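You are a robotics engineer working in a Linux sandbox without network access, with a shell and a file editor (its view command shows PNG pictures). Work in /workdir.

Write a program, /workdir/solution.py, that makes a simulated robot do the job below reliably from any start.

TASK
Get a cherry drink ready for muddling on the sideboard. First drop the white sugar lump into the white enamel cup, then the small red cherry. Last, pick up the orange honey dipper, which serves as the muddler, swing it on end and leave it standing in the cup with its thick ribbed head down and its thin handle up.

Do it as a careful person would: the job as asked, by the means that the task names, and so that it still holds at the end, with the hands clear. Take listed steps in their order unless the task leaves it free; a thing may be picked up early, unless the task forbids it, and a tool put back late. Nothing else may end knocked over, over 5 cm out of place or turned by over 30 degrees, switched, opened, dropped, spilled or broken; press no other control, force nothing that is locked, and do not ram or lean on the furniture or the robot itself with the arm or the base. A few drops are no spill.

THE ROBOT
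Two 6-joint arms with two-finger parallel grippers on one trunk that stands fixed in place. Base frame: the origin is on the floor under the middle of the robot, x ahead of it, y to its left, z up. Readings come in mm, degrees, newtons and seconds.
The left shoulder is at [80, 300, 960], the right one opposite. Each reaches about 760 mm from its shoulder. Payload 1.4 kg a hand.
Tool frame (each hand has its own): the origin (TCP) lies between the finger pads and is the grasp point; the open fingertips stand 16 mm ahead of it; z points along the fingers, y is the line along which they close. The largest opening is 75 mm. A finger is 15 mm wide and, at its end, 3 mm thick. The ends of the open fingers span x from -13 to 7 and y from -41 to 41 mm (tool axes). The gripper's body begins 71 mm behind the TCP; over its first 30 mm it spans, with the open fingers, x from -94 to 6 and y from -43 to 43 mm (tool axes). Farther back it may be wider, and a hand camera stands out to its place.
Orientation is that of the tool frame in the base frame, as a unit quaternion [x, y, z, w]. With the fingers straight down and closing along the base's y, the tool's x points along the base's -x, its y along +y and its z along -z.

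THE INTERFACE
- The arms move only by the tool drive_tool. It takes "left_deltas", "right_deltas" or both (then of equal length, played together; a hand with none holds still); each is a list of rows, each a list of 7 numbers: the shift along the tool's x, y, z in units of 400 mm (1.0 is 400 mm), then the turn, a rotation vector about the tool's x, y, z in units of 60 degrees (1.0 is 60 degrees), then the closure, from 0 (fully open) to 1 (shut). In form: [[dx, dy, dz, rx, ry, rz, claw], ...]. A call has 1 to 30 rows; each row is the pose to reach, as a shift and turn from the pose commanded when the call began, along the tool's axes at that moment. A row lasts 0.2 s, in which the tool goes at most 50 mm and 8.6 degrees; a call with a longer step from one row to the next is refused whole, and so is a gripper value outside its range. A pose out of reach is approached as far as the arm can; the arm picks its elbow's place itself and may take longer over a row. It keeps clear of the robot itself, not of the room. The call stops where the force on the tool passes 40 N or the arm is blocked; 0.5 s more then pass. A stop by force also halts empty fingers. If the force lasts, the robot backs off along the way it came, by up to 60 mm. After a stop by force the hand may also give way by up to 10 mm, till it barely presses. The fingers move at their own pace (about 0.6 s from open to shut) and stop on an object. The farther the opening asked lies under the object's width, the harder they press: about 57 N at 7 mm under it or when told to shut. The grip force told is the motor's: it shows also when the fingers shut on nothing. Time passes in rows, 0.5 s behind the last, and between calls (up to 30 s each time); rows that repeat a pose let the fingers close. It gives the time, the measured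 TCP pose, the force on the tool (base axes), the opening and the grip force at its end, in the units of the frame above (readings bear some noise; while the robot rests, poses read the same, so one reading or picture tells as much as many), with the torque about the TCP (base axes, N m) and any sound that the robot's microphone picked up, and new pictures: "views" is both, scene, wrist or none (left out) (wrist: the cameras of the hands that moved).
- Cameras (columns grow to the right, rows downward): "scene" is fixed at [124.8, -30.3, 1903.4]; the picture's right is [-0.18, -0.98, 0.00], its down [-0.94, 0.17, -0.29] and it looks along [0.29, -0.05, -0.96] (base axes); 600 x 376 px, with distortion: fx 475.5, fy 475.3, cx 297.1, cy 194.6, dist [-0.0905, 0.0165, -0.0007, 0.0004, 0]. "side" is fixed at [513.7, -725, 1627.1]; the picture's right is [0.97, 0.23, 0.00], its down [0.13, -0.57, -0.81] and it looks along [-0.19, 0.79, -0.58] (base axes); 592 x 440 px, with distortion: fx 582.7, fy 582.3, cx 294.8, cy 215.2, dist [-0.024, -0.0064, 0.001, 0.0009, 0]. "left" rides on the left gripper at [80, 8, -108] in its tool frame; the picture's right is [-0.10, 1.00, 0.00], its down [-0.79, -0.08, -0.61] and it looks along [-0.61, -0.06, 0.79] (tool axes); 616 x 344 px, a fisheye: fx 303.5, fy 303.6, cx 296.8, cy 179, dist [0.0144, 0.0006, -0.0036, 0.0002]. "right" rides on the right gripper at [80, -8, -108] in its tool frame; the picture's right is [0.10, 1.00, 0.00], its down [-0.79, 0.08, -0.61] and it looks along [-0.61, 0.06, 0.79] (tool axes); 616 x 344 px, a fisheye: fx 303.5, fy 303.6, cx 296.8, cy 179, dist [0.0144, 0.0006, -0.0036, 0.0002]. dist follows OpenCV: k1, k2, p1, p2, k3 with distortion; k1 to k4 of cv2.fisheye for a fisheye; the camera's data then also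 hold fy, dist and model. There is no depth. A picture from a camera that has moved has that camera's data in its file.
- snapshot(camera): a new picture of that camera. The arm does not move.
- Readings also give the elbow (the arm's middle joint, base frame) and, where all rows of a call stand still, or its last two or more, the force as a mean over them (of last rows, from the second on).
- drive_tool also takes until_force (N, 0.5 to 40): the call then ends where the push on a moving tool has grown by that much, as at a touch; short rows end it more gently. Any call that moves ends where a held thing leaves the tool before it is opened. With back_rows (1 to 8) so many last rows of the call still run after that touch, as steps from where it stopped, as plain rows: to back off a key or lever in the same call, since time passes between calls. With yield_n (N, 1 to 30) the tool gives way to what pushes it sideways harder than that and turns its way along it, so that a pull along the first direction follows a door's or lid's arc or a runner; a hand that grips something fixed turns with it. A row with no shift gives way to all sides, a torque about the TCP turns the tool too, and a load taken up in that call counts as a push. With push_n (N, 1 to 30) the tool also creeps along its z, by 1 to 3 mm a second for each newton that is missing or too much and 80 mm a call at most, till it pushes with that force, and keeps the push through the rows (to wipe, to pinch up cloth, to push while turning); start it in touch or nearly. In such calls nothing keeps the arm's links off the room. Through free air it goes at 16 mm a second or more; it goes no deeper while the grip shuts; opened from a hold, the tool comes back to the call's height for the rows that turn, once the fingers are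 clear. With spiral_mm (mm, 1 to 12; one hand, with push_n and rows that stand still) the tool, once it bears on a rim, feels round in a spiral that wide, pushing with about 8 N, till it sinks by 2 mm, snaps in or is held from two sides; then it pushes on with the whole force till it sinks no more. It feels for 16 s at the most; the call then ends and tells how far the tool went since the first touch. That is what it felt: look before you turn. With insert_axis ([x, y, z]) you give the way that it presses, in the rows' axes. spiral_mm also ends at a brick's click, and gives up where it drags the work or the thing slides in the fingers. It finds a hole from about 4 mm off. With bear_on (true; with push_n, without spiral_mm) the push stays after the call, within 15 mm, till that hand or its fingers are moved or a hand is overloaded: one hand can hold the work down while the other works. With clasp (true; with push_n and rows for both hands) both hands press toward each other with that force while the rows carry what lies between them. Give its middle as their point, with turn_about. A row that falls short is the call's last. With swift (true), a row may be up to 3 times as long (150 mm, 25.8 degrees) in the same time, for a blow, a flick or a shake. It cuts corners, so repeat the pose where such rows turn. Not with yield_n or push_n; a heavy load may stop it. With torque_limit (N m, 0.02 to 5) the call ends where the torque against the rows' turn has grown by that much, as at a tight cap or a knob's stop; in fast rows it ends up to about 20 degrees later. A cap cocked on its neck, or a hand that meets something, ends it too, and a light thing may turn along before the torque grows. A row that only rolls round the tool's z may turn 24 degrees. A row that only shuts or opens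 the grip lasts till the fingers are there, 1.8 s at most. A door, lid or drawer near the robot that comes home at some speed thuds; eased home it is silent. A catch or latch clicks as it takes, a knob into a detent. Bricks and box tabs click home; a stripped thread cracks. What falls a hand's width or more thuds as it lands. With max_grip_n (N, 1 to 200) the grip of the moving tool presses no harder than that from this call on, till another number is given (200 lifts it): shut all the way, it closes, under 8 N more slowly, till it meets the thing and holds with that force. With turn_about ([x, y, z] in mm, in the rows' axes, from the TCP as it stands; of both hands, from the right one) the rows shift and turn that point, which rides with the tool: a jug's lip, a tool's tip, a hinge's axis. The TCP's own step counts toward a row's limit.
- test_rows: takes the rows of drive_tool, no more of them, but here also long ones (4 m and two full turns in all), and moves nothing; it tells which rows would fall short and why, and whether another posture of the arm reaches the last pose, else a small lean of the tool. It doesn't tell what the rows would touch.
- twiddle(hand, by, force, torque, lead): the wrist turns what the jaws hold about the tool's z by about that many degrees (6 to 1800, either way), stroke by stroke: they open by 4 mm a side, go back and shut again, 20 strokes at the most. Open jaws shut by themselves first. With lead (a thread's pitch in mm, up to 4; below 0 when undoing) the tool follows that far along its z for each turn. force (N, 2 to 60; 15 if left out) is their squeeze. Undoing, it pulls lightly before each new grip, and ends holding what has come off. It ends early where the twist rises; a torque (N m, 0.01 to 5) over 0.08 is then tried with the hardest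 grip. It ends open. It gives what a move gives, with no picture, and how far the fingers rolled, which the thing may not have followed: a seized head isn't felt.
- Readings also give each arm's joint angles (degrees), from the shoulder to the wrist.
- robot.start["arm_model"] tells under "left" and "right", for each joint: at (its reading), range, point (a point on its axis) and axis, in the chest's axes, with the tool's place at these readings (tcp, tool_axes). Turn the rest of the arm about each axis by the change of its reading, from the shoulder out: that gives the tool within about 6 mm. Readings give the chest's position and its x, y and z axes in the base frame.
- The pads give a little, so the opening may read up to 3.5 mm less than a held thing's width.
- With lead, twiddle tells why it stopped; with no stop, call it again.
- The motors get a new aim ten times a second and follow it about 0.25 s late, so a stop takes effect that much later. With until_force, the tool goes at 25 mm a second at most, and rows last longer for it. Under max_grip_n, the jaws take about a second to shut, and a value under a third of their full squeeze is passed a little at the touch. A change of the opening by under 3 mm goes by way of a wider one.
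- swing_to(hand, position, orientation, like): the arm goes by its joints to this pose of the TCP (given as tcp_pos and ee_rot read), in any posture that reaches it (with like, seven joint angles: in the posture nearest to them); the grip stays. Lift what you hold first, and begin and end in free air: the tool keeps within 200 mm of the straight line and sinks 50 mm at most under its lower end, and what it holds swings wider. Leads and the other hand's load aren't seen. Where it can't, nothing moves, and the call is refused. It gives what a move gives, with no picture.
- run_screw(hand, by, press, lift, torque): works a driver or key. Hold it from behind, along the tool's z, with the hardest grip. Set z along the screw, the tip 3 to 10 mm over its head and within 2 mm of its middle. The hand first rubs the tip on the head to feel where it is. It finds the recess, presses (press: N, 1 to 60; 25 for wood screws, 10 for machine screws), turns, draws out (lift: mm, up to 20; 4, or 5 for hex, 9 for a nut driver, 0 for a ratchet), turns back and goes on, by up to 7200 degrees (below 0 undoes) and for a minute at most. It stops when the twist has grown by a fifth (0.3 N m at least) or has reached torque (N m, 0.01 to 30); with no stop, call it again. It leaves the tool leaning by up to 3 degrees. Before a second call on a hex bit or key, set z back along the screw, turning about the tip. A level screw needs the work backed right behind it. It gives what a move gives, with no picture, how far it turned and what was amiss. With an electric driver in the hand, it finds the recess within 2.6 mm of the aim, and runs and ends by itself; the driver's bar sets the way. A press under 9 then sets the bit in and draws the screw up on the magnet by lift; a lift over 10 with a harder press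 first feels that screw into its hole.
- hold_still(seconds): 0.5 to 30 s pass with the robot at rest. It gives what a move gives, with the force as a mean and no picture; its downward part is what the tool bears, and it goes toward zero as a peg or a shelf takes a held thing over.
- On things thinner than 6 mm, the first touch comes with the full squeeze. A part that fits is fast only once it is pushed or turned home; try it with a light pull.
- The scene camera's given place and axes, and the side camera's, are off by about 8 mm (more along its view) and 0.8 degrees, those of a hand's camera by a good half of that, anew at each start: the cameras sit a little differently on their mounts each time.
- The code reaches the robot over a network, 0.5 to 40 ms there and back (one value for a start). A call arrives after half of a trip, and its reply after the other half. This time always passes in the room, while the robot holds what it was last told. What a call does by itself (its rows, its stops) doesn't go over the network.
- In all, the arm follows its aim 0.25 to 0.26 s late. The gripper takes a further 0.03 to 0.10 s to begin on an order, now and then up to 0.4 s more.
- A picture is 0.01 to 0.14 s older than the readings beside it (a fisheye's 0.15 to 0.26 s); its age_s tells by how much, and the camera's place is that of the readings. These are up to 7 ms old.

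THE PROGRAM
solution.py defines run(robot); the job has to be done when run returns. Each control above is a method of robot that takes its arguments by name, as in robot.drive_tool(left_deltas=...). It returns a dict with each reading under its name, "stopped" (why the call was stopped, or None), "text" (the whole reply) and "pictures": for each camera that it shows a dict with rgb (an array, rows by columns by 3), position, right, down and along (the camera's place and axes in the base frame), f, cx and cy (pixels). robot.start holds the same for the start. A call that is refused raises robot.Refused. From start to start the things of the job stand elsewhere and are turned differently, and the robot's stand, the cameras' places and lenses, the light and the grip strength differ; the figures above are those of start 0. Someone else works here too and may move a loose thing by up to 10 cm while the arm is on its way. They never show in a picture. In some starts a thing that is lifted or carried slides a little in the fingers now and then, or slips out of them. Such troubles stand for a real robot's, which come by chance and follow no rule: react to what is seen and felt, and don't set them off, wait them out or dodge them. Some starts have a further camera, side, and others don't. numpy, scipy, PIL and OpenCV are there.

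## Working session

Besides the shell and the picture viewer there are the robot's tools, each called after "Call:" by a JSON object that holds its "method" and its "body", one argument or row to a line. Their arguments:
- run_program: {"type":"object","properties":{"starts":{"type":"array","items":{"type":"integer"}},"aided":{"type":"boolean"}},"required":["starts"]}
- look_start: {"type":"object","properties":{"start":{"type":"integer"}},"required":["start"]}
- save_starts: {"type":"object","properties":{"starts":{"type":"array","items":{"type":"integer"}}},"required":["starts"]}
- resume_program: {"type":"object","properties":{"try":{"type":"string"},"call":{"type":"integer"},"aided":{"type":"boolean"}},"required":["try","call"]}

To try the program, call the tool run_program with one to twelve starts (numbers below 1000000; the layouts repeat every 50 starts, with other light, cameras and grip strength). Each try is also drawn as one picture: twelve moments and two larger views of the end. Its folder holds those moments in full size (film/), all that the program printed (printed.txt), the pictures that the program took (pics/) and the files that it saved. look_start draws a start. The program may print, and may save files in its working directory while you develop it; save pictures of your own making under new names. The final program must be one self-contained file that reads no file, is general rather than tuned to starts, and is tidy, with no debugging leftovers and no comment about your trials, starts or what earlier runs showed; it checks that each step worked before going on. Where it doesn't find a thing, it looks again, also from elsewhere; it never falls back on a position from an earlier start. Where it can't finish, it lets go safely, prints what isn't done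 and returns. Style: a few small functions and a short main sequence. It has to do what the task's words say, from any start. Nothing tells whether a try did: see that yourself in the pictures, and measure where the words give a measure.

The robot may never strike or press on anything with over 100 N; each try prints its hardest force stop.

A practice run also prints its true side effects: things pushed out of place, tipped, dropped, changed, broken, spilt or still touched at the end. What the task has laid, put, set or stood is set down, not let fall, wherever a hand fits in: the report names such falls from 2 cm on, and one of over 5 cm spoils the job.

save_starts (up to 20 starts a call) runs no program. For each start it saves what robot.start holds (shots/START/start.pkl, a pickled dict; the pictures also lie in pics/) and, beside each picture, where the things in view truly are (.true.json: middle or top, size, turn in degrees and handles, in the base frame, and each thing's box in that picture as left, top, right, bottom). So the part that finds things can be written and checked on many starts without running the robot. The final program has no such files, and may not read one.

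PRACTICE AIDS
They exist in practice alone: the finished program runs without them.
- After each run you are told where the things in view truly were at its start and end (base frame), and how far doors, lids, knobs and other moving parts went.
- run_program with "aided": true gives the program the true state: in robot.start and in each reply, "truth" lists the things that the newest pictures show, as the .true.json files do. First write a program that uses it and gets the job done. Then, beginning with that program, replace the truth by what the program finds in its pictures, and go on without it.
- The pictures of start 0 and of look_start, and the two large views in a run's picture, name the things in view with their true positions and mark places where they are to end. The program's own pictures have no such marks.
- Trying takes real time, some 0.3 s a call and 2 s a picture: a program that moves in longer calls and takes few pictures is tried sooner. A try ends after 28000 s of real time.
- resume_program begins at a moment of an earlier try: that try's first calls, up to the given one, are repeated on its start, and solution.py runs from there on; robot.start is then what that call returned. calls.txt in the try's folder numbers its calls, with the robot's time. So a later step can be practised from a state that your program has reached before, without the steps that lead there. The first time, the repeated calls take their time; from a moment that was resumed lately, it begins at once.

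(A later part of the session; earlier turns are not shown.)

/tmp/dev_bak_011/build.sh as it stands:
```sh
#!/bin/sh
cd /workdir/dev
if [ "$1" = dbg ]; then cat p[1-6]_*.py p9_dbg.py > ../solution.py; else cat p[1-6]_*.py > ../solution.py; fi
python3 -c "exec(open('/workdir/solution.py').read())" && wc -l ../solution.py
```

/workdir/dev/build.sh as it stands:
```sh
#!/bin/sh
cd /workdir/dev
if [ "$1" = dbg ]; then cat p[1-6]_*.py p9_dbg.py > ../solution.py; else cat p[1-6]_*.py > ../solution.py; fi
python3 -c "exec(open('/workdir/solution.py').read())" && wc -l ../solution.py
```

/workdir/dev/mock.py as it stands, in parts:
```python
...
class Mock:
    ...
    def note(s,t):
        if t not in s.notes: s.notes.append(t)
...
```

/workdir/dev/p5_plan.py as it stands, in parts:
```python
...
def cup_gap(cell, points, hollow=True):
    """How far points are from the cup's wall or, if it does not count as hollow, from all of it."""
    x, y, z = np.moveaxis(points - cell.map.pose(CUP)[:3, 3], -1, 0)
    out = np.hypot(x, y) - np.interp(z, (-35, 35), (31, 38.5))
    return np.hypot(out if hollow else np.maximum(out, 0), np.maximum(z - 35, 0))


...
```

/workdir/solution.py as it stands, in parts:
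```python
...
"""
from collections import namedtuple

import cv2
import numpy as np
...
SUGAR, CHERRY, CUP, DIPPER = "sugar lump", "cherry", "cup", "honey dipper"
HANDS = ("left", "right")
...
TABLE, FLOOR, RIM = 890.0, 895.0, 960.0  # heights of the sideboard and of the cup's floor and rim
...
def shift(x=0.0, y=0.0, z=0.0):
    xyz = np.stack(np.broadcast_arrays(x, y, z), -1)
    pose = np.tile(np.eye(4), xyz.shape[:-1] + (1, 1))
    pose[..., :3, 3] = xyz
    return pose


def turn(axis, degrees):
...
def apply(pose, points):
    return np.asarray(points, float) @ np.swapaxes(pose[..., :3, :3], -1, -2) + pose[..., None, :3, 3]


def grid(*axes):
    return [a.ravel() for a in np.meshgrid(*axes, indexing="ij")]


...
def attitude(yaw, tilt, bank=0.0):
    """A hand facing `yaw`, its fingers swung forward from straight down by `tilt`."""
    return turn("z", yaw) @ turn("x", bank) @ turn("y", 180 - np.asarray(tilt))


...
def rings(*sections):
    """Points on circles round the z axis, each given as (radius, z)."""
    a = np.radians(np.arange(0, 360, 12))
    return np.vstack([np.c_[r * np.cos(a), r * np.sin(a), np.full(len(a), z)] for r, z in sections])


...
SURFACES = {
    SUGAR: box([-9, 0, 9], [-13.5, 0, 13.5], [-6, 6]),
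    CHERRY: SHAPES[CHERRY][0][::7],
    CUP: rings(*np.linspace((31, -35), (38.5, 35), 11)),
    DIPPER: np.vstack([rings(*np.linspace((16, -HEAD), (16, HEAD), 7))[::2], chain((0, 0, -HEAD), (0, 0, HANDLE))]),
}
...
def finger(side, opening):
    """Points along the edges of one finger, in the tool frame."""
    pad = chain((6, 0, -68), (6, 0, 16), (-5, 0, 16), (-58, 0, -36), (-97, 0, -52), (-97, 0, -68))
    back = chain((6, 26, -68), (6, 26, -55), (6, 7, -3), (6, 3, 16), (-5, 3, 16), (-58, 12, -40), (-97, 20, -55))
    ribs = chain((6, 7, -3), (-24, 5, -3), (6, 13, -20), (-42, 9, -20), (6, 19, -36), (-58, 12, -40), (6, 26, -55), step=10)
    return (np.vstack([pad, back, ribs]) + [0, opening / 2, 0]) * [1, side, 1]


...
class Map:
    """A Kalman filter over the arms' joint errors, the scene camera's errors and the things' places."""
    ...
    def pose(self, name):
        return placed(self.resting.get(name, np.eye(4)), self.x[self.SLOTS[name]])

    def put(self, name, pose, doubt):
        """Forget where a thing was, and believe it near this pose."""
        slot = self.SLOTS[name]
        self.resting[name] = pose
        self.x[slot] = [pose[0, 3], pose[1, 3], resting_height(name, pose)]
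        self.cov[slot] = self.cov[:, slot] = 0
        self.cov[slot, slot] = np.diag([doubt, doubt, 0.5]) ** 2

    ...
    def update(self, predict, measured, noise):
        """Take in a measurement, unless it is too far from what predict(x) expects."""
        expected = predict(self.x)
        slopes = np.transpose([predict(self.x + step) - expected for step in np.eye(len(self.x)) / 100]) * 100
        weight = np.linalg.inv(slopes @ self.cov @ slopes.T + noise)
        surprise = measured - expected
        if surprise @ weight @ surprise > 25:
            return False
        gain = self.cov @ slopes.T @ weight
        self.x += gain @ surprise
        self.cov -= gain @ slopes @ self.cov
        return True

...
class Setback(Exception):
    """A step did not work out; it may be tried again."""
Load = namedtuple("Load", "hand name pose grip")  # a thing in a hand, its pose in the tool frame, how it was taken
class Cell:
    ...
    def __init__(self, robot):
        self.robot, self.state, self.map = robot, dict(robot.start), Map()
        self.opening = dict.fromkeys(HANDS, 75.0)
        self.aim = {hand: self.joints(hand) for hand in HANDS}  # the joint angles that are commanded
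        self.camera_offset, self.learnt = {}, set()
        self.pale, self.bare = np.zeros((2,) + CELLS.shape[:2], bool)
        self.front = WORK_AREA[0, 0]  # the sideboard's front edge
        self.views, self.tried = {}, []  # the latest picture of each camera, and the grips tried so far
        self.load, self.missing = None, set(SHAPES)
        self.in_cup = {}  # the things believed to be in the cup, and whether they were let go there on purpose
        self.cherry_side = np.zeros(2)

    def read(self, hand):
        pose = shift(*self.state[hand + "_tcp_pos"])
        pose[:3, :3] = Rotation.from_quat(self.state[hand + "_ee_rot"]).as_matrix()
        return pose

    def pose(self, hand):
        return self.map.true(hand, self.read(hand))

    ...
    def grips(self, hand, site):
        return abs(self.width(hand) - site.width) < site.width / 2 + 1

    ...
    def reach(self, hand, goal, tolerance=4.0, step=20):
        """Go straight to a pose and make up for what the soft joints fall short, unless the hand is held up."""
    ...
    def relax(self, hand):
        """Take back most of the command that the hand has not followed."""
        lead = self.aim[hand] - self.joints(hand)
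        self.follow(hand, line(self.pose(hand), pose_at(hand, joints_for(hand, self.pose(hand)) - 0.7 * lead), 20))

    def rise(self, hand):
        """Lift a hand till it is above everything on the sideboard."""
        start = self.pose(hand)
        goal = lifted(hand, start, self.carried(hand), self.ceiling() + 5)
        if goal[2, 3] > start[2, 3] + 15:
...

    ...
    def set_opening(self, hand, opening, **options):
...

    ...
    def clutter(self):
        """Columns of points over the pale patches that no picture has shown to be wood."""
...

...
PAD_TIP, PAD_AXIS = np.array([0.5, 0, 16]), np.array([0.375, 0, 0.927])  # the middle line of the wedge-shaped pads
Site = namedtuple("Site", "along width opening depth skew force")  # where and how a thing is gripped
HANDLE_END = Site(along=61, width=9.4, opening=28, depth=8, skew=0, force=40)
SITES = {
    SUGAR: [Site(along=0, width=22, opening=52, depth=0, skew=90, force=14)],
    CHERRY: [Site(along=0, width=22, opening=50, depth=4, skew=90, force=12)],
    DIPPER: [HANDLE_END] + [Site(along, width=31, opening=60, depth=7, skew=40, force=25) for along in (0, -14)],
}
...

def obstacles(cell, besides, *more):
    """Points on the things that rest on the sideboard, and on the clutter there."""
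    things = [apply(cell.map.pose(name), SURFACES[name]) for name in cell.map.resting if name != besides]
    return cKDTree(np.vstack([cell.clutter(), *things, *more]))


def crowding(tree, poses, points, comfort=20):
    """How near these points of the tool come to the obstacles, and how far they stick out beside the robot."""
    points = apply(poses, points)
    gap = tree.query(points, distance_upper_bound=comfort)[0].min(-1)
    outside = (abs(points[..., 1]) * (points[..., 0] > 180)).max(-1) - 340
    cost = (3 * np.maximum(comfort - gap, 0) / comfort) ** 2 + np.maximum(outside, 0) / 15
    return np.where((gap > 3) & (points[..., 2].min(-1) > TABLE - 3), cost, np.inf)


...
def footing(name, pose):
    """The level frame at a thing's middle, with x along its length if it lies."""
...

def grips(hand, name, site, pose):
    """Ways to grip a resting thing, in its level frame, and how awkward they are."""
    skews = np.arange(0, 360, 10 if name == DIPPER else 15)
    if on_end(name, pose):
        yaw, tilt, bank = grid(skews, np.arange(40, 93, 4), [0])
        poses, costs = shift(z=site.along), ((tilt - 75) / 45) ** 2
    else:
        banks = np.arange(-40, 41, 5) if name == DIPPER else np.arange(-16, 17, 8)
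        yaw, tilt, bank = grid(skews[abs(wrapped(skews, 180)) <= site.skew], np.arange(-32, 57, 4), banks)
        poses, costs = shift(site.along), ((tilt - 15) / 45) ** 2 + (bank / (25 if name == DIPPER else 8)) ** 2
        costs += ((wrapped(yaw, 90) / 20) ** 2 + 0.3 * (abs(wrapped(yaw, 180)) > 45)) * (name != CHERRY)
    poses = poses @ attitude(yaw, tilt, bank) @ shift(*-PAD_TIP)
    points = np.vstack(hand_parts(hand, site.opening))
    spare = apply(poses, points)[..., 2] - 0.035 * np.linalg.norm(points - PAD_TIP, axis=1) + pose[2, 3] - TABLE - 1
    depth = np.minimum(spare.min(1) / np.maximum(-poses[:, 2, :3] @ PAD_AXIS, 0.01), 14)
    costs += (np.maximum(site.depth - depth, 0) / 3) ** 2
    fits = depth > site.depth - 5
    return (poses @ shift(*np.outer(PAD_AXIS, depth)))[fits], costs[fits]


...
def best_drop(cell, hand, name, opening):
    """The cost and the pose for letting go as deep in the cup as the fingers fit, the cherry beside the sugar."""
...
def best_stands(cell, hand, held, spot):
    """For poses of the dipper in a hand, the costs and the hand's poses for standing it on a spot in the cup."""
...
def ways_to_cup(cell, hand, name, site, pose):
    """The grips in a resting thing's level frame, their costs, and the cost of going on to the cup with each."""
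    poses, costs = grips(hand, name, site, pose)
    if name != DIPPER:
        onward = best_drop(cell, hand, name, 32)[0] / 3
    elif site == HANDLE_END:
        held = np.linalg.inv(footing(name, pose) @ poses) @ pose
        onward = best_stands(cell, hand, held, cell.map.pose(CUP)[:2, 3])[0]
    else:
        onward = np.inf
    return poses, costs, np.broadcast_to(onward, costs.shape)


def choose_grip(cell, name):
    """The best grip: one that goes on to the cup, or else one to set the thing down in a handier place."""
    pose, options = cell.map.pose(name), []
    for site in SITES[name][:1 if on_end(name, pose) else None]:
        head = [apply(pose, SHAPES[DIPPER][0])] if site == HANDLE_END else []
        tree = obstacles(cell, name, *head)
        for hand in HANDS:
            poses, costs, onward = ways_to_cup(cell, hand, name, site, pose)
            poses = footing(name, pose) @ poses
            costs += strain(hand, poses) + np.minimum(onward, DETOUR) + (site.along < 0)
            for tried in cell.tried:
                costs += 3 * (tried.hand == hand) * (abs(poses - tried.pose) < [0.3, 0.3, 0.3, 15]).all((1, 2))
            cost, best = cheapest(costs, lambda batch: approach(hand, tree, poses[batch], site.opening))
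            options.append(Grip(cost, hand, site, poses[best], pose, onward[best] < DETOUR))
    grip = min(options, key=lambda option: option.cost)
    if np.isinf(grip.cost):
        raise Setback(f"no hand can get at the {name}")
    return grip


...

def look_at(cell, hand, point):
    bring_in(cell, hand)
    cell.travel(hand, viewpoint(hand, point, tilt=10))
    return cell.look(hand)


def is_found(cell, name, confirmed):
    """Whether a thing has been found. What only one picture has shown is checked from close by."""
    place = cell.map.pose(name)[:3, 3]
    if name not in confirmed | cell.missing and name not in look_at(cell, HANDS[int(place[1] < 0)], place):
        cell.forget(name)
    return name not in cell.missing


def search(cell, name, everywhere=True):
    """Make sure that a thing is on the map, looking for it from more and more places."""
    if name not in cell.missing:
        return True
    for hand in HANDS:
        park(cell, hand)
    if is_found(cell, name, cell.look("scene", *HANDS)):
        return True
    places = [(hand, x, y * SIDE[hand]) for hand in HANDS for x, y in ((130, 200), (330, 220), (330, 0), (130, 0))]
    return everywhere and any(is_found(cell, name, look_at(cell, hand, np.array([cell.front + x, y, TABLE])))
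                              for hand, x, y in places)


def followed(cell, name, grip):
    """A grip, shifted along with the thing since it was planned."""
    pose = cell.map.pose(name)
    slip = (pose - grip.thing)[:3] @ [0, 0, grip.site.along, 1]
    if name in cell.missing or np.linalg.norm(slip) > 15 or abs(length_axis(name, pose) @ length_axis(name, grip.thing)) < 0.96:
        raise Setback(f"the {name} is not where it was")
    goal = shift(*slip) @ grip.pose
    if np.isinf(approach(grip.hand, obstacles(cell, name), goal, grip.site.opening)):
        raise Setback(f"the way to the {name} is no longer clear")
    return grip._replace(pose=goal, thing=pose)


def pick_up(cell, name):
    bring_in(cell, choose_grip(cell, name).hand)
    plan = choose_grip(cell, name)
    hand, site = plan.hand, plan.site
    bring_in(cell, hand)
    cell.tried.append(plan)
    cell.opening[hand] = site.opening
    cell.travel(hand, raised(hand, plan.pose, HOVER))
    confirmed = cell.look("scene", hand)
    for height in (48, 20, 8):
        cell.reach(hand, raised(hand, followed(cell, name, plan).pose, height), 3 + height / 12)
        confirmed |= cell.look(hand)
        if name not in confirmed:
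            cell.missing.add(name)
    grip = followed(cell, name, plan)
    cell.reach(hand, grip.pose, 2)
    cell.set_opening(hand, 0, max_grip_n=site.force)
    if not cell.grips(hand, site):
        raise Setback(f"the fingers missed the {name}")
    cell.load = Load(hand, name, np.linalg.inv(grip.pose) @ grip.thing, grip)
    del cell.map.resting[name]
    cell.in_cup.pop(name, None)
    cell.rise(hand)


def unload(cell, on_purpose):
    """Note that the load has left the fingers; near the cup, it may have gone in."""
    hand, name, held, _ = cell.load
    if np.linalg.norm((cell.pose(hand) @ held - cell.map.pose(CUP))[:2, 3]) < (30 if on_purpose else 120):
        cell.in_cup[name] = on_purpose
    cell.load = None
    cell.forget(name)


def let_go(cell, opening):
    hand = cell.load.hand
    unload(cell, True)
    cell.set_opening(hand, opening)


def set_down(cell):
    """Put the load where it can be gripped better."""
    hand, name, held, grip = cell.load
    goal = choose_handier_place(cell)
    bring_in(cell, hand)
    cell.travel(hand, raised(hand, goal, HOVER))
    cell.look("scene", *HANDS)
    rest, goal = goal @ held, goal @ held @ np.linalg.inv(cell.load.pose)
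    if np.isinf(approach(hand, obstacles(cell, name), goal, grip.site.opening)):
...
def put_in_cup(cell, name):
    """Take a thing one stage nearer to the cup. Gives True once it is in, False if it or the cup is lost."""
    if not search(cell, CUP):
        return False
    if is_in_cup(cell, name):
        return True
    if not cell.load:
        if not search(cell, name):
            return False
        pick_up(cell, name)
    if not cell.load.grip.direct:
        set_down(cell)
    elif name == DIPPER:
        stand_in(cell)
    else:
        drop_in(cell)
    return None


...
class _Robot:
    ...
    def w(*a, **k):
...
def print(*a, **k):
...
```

```bash
cd /workdir; cat dev/ed.py; cat dev/p9_dbg.py; wc -l dev/mock.py; cat dev/mock.py
```

```text
def sub(f,a,b):
    f='/workdir/dev/'+f; s=open(f).read(); assert s.count(a)==1,(f,a,s.count(a)); open(f,'w').write(s.replace(a,b))
def cut(f,a,b,new):
    f='/workdir/dev/'+f; s=open(f).read(); i=s.index(a); j=s.index(b,i) if b else len(s); open(f,'w').write(s[:i]+new+s[j:])
G,S,M,A,P,J,D='p1_geo.py p2_see.py p3_map.py p4_arm.py p5_plan.py p6_job.py p9_dbg.py'.split()


# ======== development only
import pickle as _pickle, sys as _sys, traceback as _tb, time as _time
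_L, _V, _PIC = [], [], [0]
_NM = {'sugar lump': SUGAR, 'cherry': CHERRY, 'enamel cup': CUP, 'honey dipper': DIPPER}
_TRUTH, _PREV = {}, {}
def _log(*a): _L.append(' '.join(str(x) for x in a))
def _r(v, n=1): return '(' + ' '.join('%.*f' % (n, x) for x in np.ravel(v)) + ')'
def _stack():
    f, out = _sys._getframe(2), []
    while f and len(out) < 6:
        if f.f_code.co_name not in ('drive', 'follow', 'w', 'run', '_run', 'put_in_cup', 'persist', '<genexpr>', 'view', 'call', '<module>'): out.append(f.f_code.co_name)
        if f.f_code.co_name == 'run': break
        f = f.f_back
    return '<'.join(out[:3])
class _Robot:
    def __init__(s, r): s.r, s.start, s.Refused, s.n = r, r.start, r.Refused, 0
    def __getattr__(s, k):
        def call(**kw):
            o = getattr(s.r, k)(**kw); s.n += 1; _PIC[0] = s.n
            for t in o.get('truth') or []:
                if t['name'] in _NM: _TRUTH[_NM[t['name']]] = t
            return o
        return call
def _wrap(owner, name, after):
    f = getattr(owner, name) if owner else globals()[name]
    def w(*a, **k):
        o = f(*a, **k); after(o, *a, **k); return o
    setattr(owner, name, w) if owner else globals().__setitem__(name, w)
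def _drive(o, c, h, path, **k):
    P = c.pose(h); low = apply(P, c.carried(h))[:, 2].min() - TABLE
    _log('#%d t%.0f' % (_PIC[0], c.state['time_s']), _stack(), h[0], 'n%d' % len(path), 'at', _r(P[:3, 3], 0), 'err', _r(difference(path[-1], P)), 'lead', _r(difference(c.read(h), pose_at(h, c.aim[h]))[:3], 0), 'el%.0f' % c.joints(h)[2], 'low %.1f' % low, 'F', _r(c.state[h + '_ft_force'], 0), 'w', c.width(h), c.state[h + '_grasp_force'], k or '', 'STOP ' + o[8:90] if o else '')
    if separation(path[-1], P) > 16 and not o: _log('   SHORT', [l for l in c.state['text'].split('\n') if not l.startswith(('left_', 'right_', 'chest', 'time_s'))][:3], _r(joints_for(h, P), 0), _r(joints_for(h, path[-1]), 0), c.state[h + '_joint angles'])
_wrap(Cell, 'drive', _drive)
def _view(o, c, cam, **k):
    o[0].k = len(_V)
    _V.append(dict(n=_PIC[0], cam=cam, where=_stack(), picture=c.state['pictures'][cam], pose=o[0].pose.copy(), hidden=o[0].hidden.copy(), truth=dict(_TRUTH), seen=[],
                   map={n: c.map.pose(n) for n in c.map.resting}, tool={h: c.pose(h) for h in HANDS}, width={h: c.width(h) for h in HANDS}, load=tuple(c.load)[:3] if c.load else None))
    _log('#%d view%d' % (_PIC[0], len(_V) - 1), cam, _stack(), 'T:' + ' '.join(n[:3] + _r(t['centre'] + [t['tilt'], t['foot_top_z'][0]], 0) for n, t in _TRUTH.items() if _PREV.get(n) != t['centre']))
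    _PREV.update({n: t['centre'] for n, t in _TRUTH.items()})
_wrap(Cell, 'view', _view)
_s0 = Map.sighted
def _sighted(m, name, seen, view, cp):
    e = -1
    if name in m.resting:
        C = cp(m.x); ray = C[:3, :3] @ view.pose[:3, :3].T @ (seen.pose[:3, 3] - view.pose[:3, 3]); e = np.linalg.norm(np.cross(unit(ray), m.pose(name)[:3, 3] - C[:3, 3]))
    o = _s0(m, name, seen, view, cp); _V[view.k]['seen'].append((name, np.linalg.inv(view.pose) @ seen.pose, seen.support))
    _L[-1] += ' | %s%s e%.1f s%.2f%s' % (_V[view.k]['cam'][0].upper(), name[:3], e, seen.support, '' if o else ' NEW%s' % _r(m.pose(name)[:2, 3], 0)); return o
Map.sighted = _sighted
_wrap(Cell, 'look', lambda o, c, *a: c.missing and _log('   MISSING', c.missing))
_wrap(None, 'choose_grip', lambda g, c, n: _log('PLAN', n, g.hand, 'direct' if g.direct else 'relay', g.site.along, 'cost %.1f tilt %.0f bank %.0f' % (g.cost, np.degrees(np.arctan2(-g.pose[2, 0], -g.pose[2, 2])), np.degrees(np.arcsin(g.pose[2, 1]))), _r(joints_for(g.hand, g.pose), 0)))
_wrap(None, 'calibrate', lambda o, c, h: _log('CAL', h, _r(c.camera_offset[h]), _r(c.map.x[Map.SLOTS[h]])))
_wrap(None, 'front_edge', lambda o, v: _log('FRONT', o))
_wrap(None, 'cherry_side', lambda o, *a: _L.append(_L.pop() + ' side' + _r(o)))
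def _mh(o, views, tool, held):
    for tag, H in (('was', held), ('fit', o)):
        _L[-1] += ' | HELD %s ang %.1f grip%s foot%s' % (tag, np.degrees(np.arctan2(-H[2, 2], -H[0, 2])), _r(apply(H, [[0, 0, 61]]), 0), _r(apply(tool @ H, [[0, 0, -26]]) - _V[-1]['map'].get(CUP, np.eye(4))[:3, 3] * [1, 1, 0], 0))
    for d in _V[-2:]: d['load'] = (d['load'][0], DIPPER, o)
_wrap(None, 'match_held', _mh)
_p0 = print
def print(*a, **k):
    e = _sys.exc_info()[1]
    if e is not None and not isinstance(e, Setback): _log(_tb.format_exc())
    _p0(*a, **k)
_i0 = Setback.__init__
Setback.__init__ = lambda s, *a: (_log('SETBACK', *a), _i0(s, *a))[1]
_run = run
def run(robot):
    t0 = _time.process_time()
    try: _run(_Robot(robot))
    except Exception:
        _log(_tb.format_exc()); print(_tb.format_exc()[-700:])
    finally:
        _log('CPU %.0f' % (_time.process_time() - t0))
        open('log.txt', 'w').write('\n'.join(_L) + '\n'); _pickle.dump(_V, open('views.pkl', 'wb'))
98 dev/mock.py
"""Crude offline stand-in for the robot: ideal arms, flat-shaded pictures. usage: mock.py start[,start..] [events]"""
import sys,os,json,pickle,numpy as np,cv2
g={'__name__':'sol'}; exec(compile(open('/workdir/solution.py').read(),'solution.py','exec'),g); globals().update({k:v for k,v in g.items() if not k.startswith('_') and k!='run'})
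NM={'sugar lump':SUGAR,'cherry':CHERRY,'enamel cup':CUP,'honey dipper':DIPPER}; COL={SUGAR:(235,225,205),CUP:(215,200,180),CHERRY:(140,8,22),DIPPER:(200,105,18)}
def cam(p):
    T=shift(*p['position']); T[:3,:3]=np.transpose([p['right'],p['down'],p['along']]); return T
class Mock:
    class Refused(Exception): pass
    def __init__(s,i,ev='',seed=0):
        s.start=pickle.load(open(f'/workdir/shots/{i}/start.pkl','rb')); s.start.pop('truth',None); s.rng=np.random.default_rng(1000*seed+i); s.ev=set(ev.split(',')); s.notes=[]; s.t=0
        th={t['name']:t for k in('scene','side') if os.path.exists(f'/workdir/shots/{i}/pics/000_{k}.true.json') for t in json.load(open(f'/workdir/shots/{i}/pics/000_{k}.true.json'))['things']}
        d=th['boiled potato dish']['centre']; s.off=(d[0]-496,d[1]+290); s.dish=box(d[0]+np.array([-98,98]),d[1]+np.array([-42,42]),[890,925])
        s.P={}
        for k,n in NM.items():
            T=shift(*th[k]['centre'])@turn('z',th[k]['yaw']); s.P[n]=T@turn('y',90)@shift(z=-24) if n==DIPPER else T
        s.T={}; s.w={}; s.mount={}; s.held=None; s.inside=[]; s.rays={}
        for h in HANDS:
            T=shift(*s.start[h+'_tcp_pos']); T[:3,:3]=Rotation.from_quat(s.start[h+'_ee_rot']).as_matrix(); s.T[h]=T; s.w[h]=75.; s.mount[h]=np.linalg.inv(T)@cam(s.start['pictures'][h])
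        if 'all' in s.ev:
            for n in s.P: s.move(n)
    def note(s,t):
        if t not in s.notes: s.notes.append(t)
    def move(s,n,lo=30,hi=100,near=None):
        for _ in range(200):
            a=s.rng.uniform(0,6.3); p=(s.P[n][:2,3] if near is None else near)+s.rng.uniform(lo,hi)*np.array([np.cos(a),np.sin(a)])
            Q=placed(turn('z',s.rng.uniform(0,360)*(near is not None))@(s.P[n] if near is None else POSTURES[n][-1 if 'up' in s.ev else 0]),[*p,0]); Q[2,3]=resting_height(n,Q); pts=apply(Q,SURFACES[n])
            if pts[:,0].min()>315+s.off[0] and pts[:,0].max()<720+s.off[0] and -235+s.off[1]<pts[:,1].min() and p[1]<330 and min(np.linalg.norm(p-[60,y]) for y in(300,-300))<715 and all(cKDTree(pts).query(apply(s.P[m],SURFACES[m]))[0].min()>12 and np.linalg.norm(p-s.P[m][:2,3])>45 for m in s.P if m!=n and m not in s.inside):
                if n==CUP:
                    for m in s.inside: s.P[m]=shift(*Q[:3,3]-s.P[n][:3,3])@s.P[m]
                s.P[n]=Q; return
    def state(s,**k):
        o=dict(stopped=None,text='',time_s=s.t,**k)
        for h in HANDS: o.update({h+'_tcp_pos':s.T[h][:3,3].copy(),h+'_ee_rot':Rotation.from_matrix(s.T[h][:3,:3]).as_quat(),h+'_gripper_width':round(s.w[h],1),h+'_ft_force':[0,0,0],h+'_grasp_force':0,h+'_joint angles':[]})
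        return o
    def swing_to(s,hand,position,orientation,like):
        if np.linalg.norm(s.T[hand][:3,3]-position)>1: s.note('SYNC')
        return s.state()
    def hold_still(s,seconds): return s.state()
    def release(s,slip=False):
        h,n,H=s.held; s.held=None; low=apply(s.P[n],[[0,0,-26*(n==DIPPER)]])[0]; r=np.linalg.norm(low[:2]-s.P[CUP][:2,3])
        if r<(22 if n==DIPPER else 30) and (n!=DIPPER or s.P[n][2,2]>.7):
            s.inside.append(n); s.P[n]=shift(z=(897 if n==DIPPER else 905)-low[2])@s.P[n]; s.note('%s in r%.0f z%.0f'%(n[:3],r,low[2])+(' t%.0f'%np.degrees(np.arccos(min(1,s.P[n][2,2]))) if n==DIPPER else ''))
        elif slip or s.P[n][2,3]>resting_height(n,s.P[n])+12: s.note(n[:3]+(' slip' if slip else ' FALL')); s.move(n,0,60,s.P[n][:2,3])
        else:
            if n==DIPPER: s.note('set z%.0f t%.0f'%(s.P[n][2,3],np.degrees(np.arcsin(min(1,s.P[n][2,2]))))); s.P[n]=placed(np.eye(4) if s.P[n][2,2]>.7 else footing(n,s.P[n])@turn('y',90),s.P[n][:3,3])
            s.P[n][2,3]=resting_height(n,s.P[n])
    def drive_tool(s,left_deltas=None,right_deltas=None,**k):
        h,rows=('left',left_deltas) if left_deltas else ('right',right_deltas); T0=s.T[h]; stop=None
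        if len(rows)>30: raise s.Refused('rows')
        for r in rows:
            D=shift(*np.array(r[:3])*400); D[:3,:3]=Rotation.from_rotvec(np.array(r[3:6])*60,degrees=True).as_matrix(); T=T0@D; d=difference(s.T[h],T); s.t+=.2
            if np.linalg.norm(d[:3])>50 or np.linalg.norm(d[3:])>8.6: s.note('REFUSED'); raise s.Refused('step')
            j=joints_for(h,T)
            if (j<JOINT_RANGE[0]).any() or (j>JOINT_RANGE[1]).any(): s.note('LIMIT%d'%np.argmax((j<JOINT_RANGE[0])|(j>JOINT_RANGE[1])))
            s.T[h]=T; w=75*(1-r[6]); mine=s.held and s.held[0]==h
            if mine:
                n=s.held[1]; s.P[n]=T@s.held[2]
                if w>s.w[h]+1: s.release(); s.w[h]=w
                elif s.P[n][2,3]>940 and 'slip'+n[:3] in s.ev and s.rng.random()<.06: s.ev.discard('slip'+n[:3]); s.release(True); s.w[h]=0; stop='        the held thing left'; break
                elif n==DIPPER and s.w[h]<12 and s.P[n][2,3]>940 and 'swing' in s.ev and s.rng.random()<.08:
                    s.ev.discard('swing'); pv=shift(*apply(s.held[2],[[0,0,61]])[0]); a=s.rng.uniform(10,40)*np.sign(s.held[2][0,2]); s.held=(h,n,pv@turn('y',a)@np.linalg.inv(pv)@s.held[2]); s.note('swing%.0f'%a)
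            else:
                for n in s.P:
                    q=apply(np.linalg.inv(T)@s.P[n],[[0,0,z] for z in ((61,0) if n==DIPPER else (0,))]); ok=np.linalg.norm(q-[-3,0,6],axis=1)<14
                    if w==0 and s.w[h]>0 and ok.any() and n not in s.inside and n!=CUP:
                        s.held=(h,n,shift(0,-q[ok][0,1])@np.linalg.inv(T)@s.P[n]); w={SUGAR:17.6,CHERRY:21.1,DIPPER:9.4 if ok[0] else 30}[n]
                s.w[h]=w
            pts=apply(T,np.vstack(hand_parts(h,s.w[h]))); other=apply(s.T[OTHER[h]],np.vstack(hand_parts(OTHER[h],s.w[OTHER[h]])))
            if cKDTree(other).query(pts)[0].min()<58: s.note('HIT hand')
            if s.held and s.held[0]==h: pts=np.vstack([pts,apply(s.P[s.held[1]],SURFACES[s.held[1]])])
            if (pts[pts[:,0]>310+s.off[0],2]<885).any(): s.note('HIT table')
            if (pts[pts[:,0]>200,1]>550+s.off[1]).any(): s.note('HIT wall')
            for n in list(s.P):
                if s.held and n==s.held[1] or n in s.inside and n!=DIPPER: continue
                if cKDTree(apply(s.P[n],SURFACES[n])).query(pts)[0].min()<2.5: s.note('HIT '+n[:3])
                if 'move'+n[:3] in s.ev and np.linalg.norm(T[:3,3]-s.P[n][:3,3])<s.rng.uniform(80,130) and n not in s.inside and s.rng.random()<.3: s.ev.discard('move'+n[:3]); s.move(n); s.note('moved '+n[:3])
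        o=s.state(); o['stopped']=stop; return o
    def snapshot(s,camera):
        p=dict(s.start['pictures'][camera]); C=s.T[camera]@s.mount[camera] if camera in HANDS else cam(p)
        p.update(position=C[:3,3],right=C[:3,0],down=C[:3,1],along=C[:3,2]); v=View(p,np.eye(4)); H,W=v.hidden.shape
        if camera not in s.rays: s.rays[camera]=v.rays(np.stack(grid(np.arange(H),np.arange(W))[::-1],-1))
        v.pose=C; r=s.rays[camera]@C[:3,:3].T; q=(C[:3,3]+r*(890-C[2,3])/np.minimum(r[:,2:],-1e-6)).reshape(H,W,3)
        im=np.where(((abs(q[...,0]-525-s.off[0])<225)&(abs(q[...,1]-s.off[1])<550))[...,None],np.uint8([92,48,30]),np.uint8([190,160,130])).astype(np.uint8)
        parts=[(s.dish,(220,210,190),0)]+[(apply(s.P[n],x),COL[n],60*(n in s.inside and i==0)) for n in s.P for i,x in enumerate(SHAPES[n])]
        for h in HANDS:
            tip=lambda sd:np.vstack([finger(sd,s.w[h])[finger(sd,s.w[h])[:,2]<10],(FINGERTIP+[0,s.w[h]/2,0])*[1,sd,1]])
            parts+=[(apply(s.T[h],x),(30,25,22),0) for x in ([tip(1),tip(-1),PALM] if h==camera else hand_parts(h,s.w[h]))]+[(x,(200,190,180),0) for x in links(h,s.T[h]) if camera=='scene']
        for x,c,b in sorted(parts,key=lambda a:-np.linalg.norm(a[0].mean(0)-C[:3,3])-a[2]):
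            if apply(np.linalg.inv(C),x)[:,2].max()>10: cv2.fillConvexPoly(im,cv2.convexHull(np.int32(16*v.pixels(x))),c,cv2.LINE_AA,4)
        p['rgb']=np.clip(cv2.GaussianBlur(im,(0,0),.6)+s.rng.normal(0,1.5,im.shape),0,255).astype(np.uint8); return s.state(pictures={camera:p})
if __name__=='__main__':
    import io,contextlib,time
    ids=sum([list(range(int(a.split('-')[0]),int(a.split('-')[-1])+1)) for a in sys.argv[1].split(',')],[])
    for i in ids:
        m=Mock(i,*sys.argv[2:3],*map(int,sys.argv[3:4])); d=f'/workdir/runs/m{i}'; os.makedirs(d,exist_ok=True); os.chdir(d); out=io.StringIO(); t=time.time()
        for k in('_L','_V'): g.get(k,[]).clear()
        with contextlib.redirect_stdout(out): g['run'](m)
        print(i,'OK ' if m.inside==[SUGAR,CHERRY,DIPPER] else 'BAD','%.0fs'%(time.time()-t),'; '.join(m.notes),'|',out.getvalue().replace('\n',' / ')[-500:],flush=True)
```

```bash
cd /workdir; python3 - <<'E'
import sys; sys.path.insert(0,'/workdir/dev'); from ed import *
sub(G,"from collections import namedtuple\n","from collections import namedtuple\nfrom copy import copy, deepcopy\n")
sub(P,"""    DIPPER: [HANDLE_END] +""","""    CUP: [Site(along=0, width=3, opening=32, depth=14, skew=0, force=15)],
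    DIPPER: [HANDLE_END] +""")
cut(P,"def obstacles(","def crowding(",'''def surroundings(cell, besides):
    """Points on the clutter and on the things that rest on the sideboard, but for the cup and one more thing."""
    things = [apply(cell.map.pose(name), SURFACES[name]) for name in cell.map.resting if name not in (besides, CUP)]
    return np.vstack([cell.clutter(), *things])


def obstacles(cell, besides, *more):
    """A function that tells how far points are from the surroundings of a thing and from the cup."""
    tree = cKDTree(np.vstack([surroundings(cell, besides), *more]))

    def gaps(points):
        return np.minimum(tree.query(points, distance_upper_bound=20)[0], cup_gap(cell, points, besides == CUP))

    return gaps


''')
sub(P,"""    skews = np.arange(0, 360, 10 if name == DIPPER else 15)
    if on_end""","""    skews = np.arange(0, 360, 10 if name == DIPPER else 15)
    if name == CUP:  # one finger on either side of its wall
        yaw, tilt, side = grid(skews, np.arange(10, 51, 4), (-1, 1))
        wall = turn("z", yaw) @ shift(0, 37 * side, 35 - site.depth)
        return wall @ attitude(0, tilt, -6 * side) @ shift(*-PAD_TIP), ((tilt - 22) / 20) ** 2
    if on_end""")
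sub(P,"""    if name != DIPPER:
        onward = best_drop(cell, hand, name, 32)[0] / 3
    elif site == HANDLE_END:
        held = np.linalg.inv(footing(name, pose) @ poses) @ pose
        onward = best_stands(cell, hand, held, cell.map.pose(CUP)[:2, 3])[0]
    else:
""","""    if name in (SUGAR, CHERRY):
        onward = best_drop(cell, hand, name, 32)[0] / 3
    elif site == HANDLE_END:
        held = np.linalg.inv(footing(name, pose) @ poses) @ pose
        onward = best_stands(cell, hand, held, cell.map.pose(CUP)[:2, 3])[0]
    else:
""")
sub(P,'''def choose_grip(cell, name):
    """The best grip: one''','''def best_grip(cell, name):
    """The best grip: one''')
sub(P,'''    grip = min(options, key=lambda option: option.cost)
    if np.isinf(grip.cost):
        raise Setback(f"no hand can get at the {name}")
    return grip
''','''    return min(options, key=lambda option: option.cost)


def choose_grip(cell, name):
    grip = best_grip(cell, name)
    if np.isinf(grip.cost):
        raise Setback(f"no hand can get at the {name}")
    return grip


def best_cup_place(cell, name):
    """The place for the cup, close to its own, that best clears the way to a thing, if any does."""
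    trial, options = copy(cell), []
    trial.map = deepcopy(cell.map)
    for place in apply(cell.cup_home, rings((36, 0))[::2]):
        trial.map.put(CUP, shift(*place), 1)
        if place[0] > cell.front + 50 and (cup_gap(trial, surroundings(cell, CUP), hollow=False) > 6).all():
            options.append((best_grip(trial, name).cost, place))
    cost, place = min(options, key=lambda option: option[0], default=(np.inf, None))
    return place if np.isfinite(cost) else None
''')
sub(A,"""        self.cherry_side = np.zeros(2)
""","""        self.cherry_side = np.zeros(2)  # the way from the cup's axis to the cherry in it
        self.cup_home = None  # where the cup stood, if it had to be shifted
""")
sub(J,'''def pick_up(cell, name):
    bring_in''','''def take_hold(cell, name):
    """Come down on a thing while keeping it in sight, and close the fingers."""
    bring_in''')
sub(J,'''    cell.set_opening(hand, 0, max_grip_n=site.force)
    if not cell.grips(hand, site):
        raise Setback(f"the fingers missed the {name}")
    cell.load = Load(hand, name, np.linalg.inv(grip.pose) @ grip.thing, grip)
    del cell.map.resting[name]
    cell.in_cup.pop(name, None)
    cell.rise(hand)
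''','''    cell.set_opening(hand, 0, max_grip_n=site.force)
    return grip


def pick_up(cell, name):
    grip = take_hold(cell, name)
    if not cell.grips(grip.hand, grip.site):
        raise Setback(f"the fingers missed the {name}")
    cell.load = Load(grip.hand, name, np.linalg.inv(grip.pose) @ grip.thing, grip)
    del cell.map.resting[name]
    cell.in_cup.pop(name, None)
    cell.rise(grip.hand)


def make_way(cell, name):
    """Take a closer look at a thing that no hand can get at and, if that helps, slide the cup a little aside."""
    look_at(cell, cell.map.pose(name)[:3, 3])
    if cell.missing & {name, CUP} or np.isfinite(best_grip(cell, name).cost):
        return None
    if cell.cup_home is None:
        cell.cup_home = cell.map.pose(CUP)
    place = best_cup_place(cell, name)
    if place is None:
        return False
    grip = take_hold(cell, CUP)
    cell.reach(grip.hand, shift(*place - grip.thing[:3, 3]) @ cell.pose(grip.hand), 4, 5)
    cell.relax(grip.hand)
    cell.set_opening(grip.hand, grip.site.opening)
    cell.map.put(CUP, shift(*place), 8)
    cell.rise(grip.hand)
    return None
''')
sub(J,'''def look_at(cell, hand, point):
    bring_in''','''def look_at(cell, point):
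    hand = HANDS[int(point[1] < 0)]
    bring_in''')
sub(J,"name not in look_at(cell, HANDS[int(place[1] < 0)], place):","name not in look_at(cell, place):")
cut(J,"    places = [(hand, x","def followed",'''    places = [(cell.front + x, y * side, TABLE) for side in (1, -1) for x, y in ((130, 200), (330, 220), (330, 9), (130, 9))]
    return everywhere and any(is_found(cell, name, look_at(cell, place)) for place in np.array(places))


''')
sub(J,"""            return False
        pick_up(cell, name)
""","""            return False
        if np.isinf(best_grip(cell, name).cost):
            return make_way(cell, name)
        pick_up(cell, name)
""")
sub(J,"Gives True once it is in, False if it or the cup is lost.","Gives True once it is in, False if it cannot be done.")
s=open('dev/mock.py').read()
s=s.replace("""            else:
                for n in s.P:
                    q=apply""","""            elif getattr(s,'cuph',None) and s.cuph[0]==h:
                if w>1: s.cuph=None; s.w[h]=w; s.note('cup at %s'%s.P[CUP][:3,3].round())
                else:
                    dd=(T@s.cuph[1])[:3,3]-s.P[CUP][:3,3]
                    for m in s.inside+[CUP]: s.P[m]=shift(*dd[:2])@s.P[m]
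                continue
            else:
                q=T[:3,3]-s.P[CUP][:3,3]
                if w==0 and abs(np.hypot(*q[:2])-38)<6 and 20<q[2]<45: s.cuph=(h,np.linalg.inv(T)@s.P[CUP]); s.w[h]=2; s.note('cup held %s'%s.P[CUP][:3,3].round()); continue
                for n in s.P:
                    q=apply""")
open('dev/mock.py','w').write(s)
E
sh dev/build.sh dbg; python3 - <<'E'
exec(open('/workdir/solution.py').read().split('# ======== dev')[0])
P,c=grips('left',CUP,SITES[CUP][0],np.eye(4))
class C: pass
cell=C(); cell.map=Map(); cell.map.x[24:27]=0
for k in (6,7):
    for sd in (1,-1):
        pts=apply(P[k],finger(sd,32)); print(P[k][:3,3].round(1),P[k][:3,1].round(2),cup_gap(cell,pts).min().round(1))
E
python3 dev/mock.py 9,19
```

```text
1414 ../solution.py
[ -5.5 -38.6  35.9] [0.   0.99 0.1 ] 13.1
[ -5.5 -38.6  35.9] [0.   0.99 0.1 ] 16.1
[-5.5 38.6 35.9] [ 0.    0.99 -0.1 ] 16.1
[-5.5 38.6 35.9] [ 0.    0.99 -0.1 ] 13.1
9 OK  36s sug in r13 z963; che in r7 z965; cup held [ 581. -116.  925.]; cup at [ 552. -137.  925.]; set z903 t-0; hon in r14 z895 t0 | 
19 OK  15s sug in r15 z962; che in r8 z966; set z914 t89; hon in r13 z895 t1 | 
```

```bash
cd /workdir; sed -i 's/(330, 9), (130, 9))/(330, 20), (130, 20))/' dev/p6_job.py; sh dev/build.sh dbg
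```

```text
1414 ../solution.py
```

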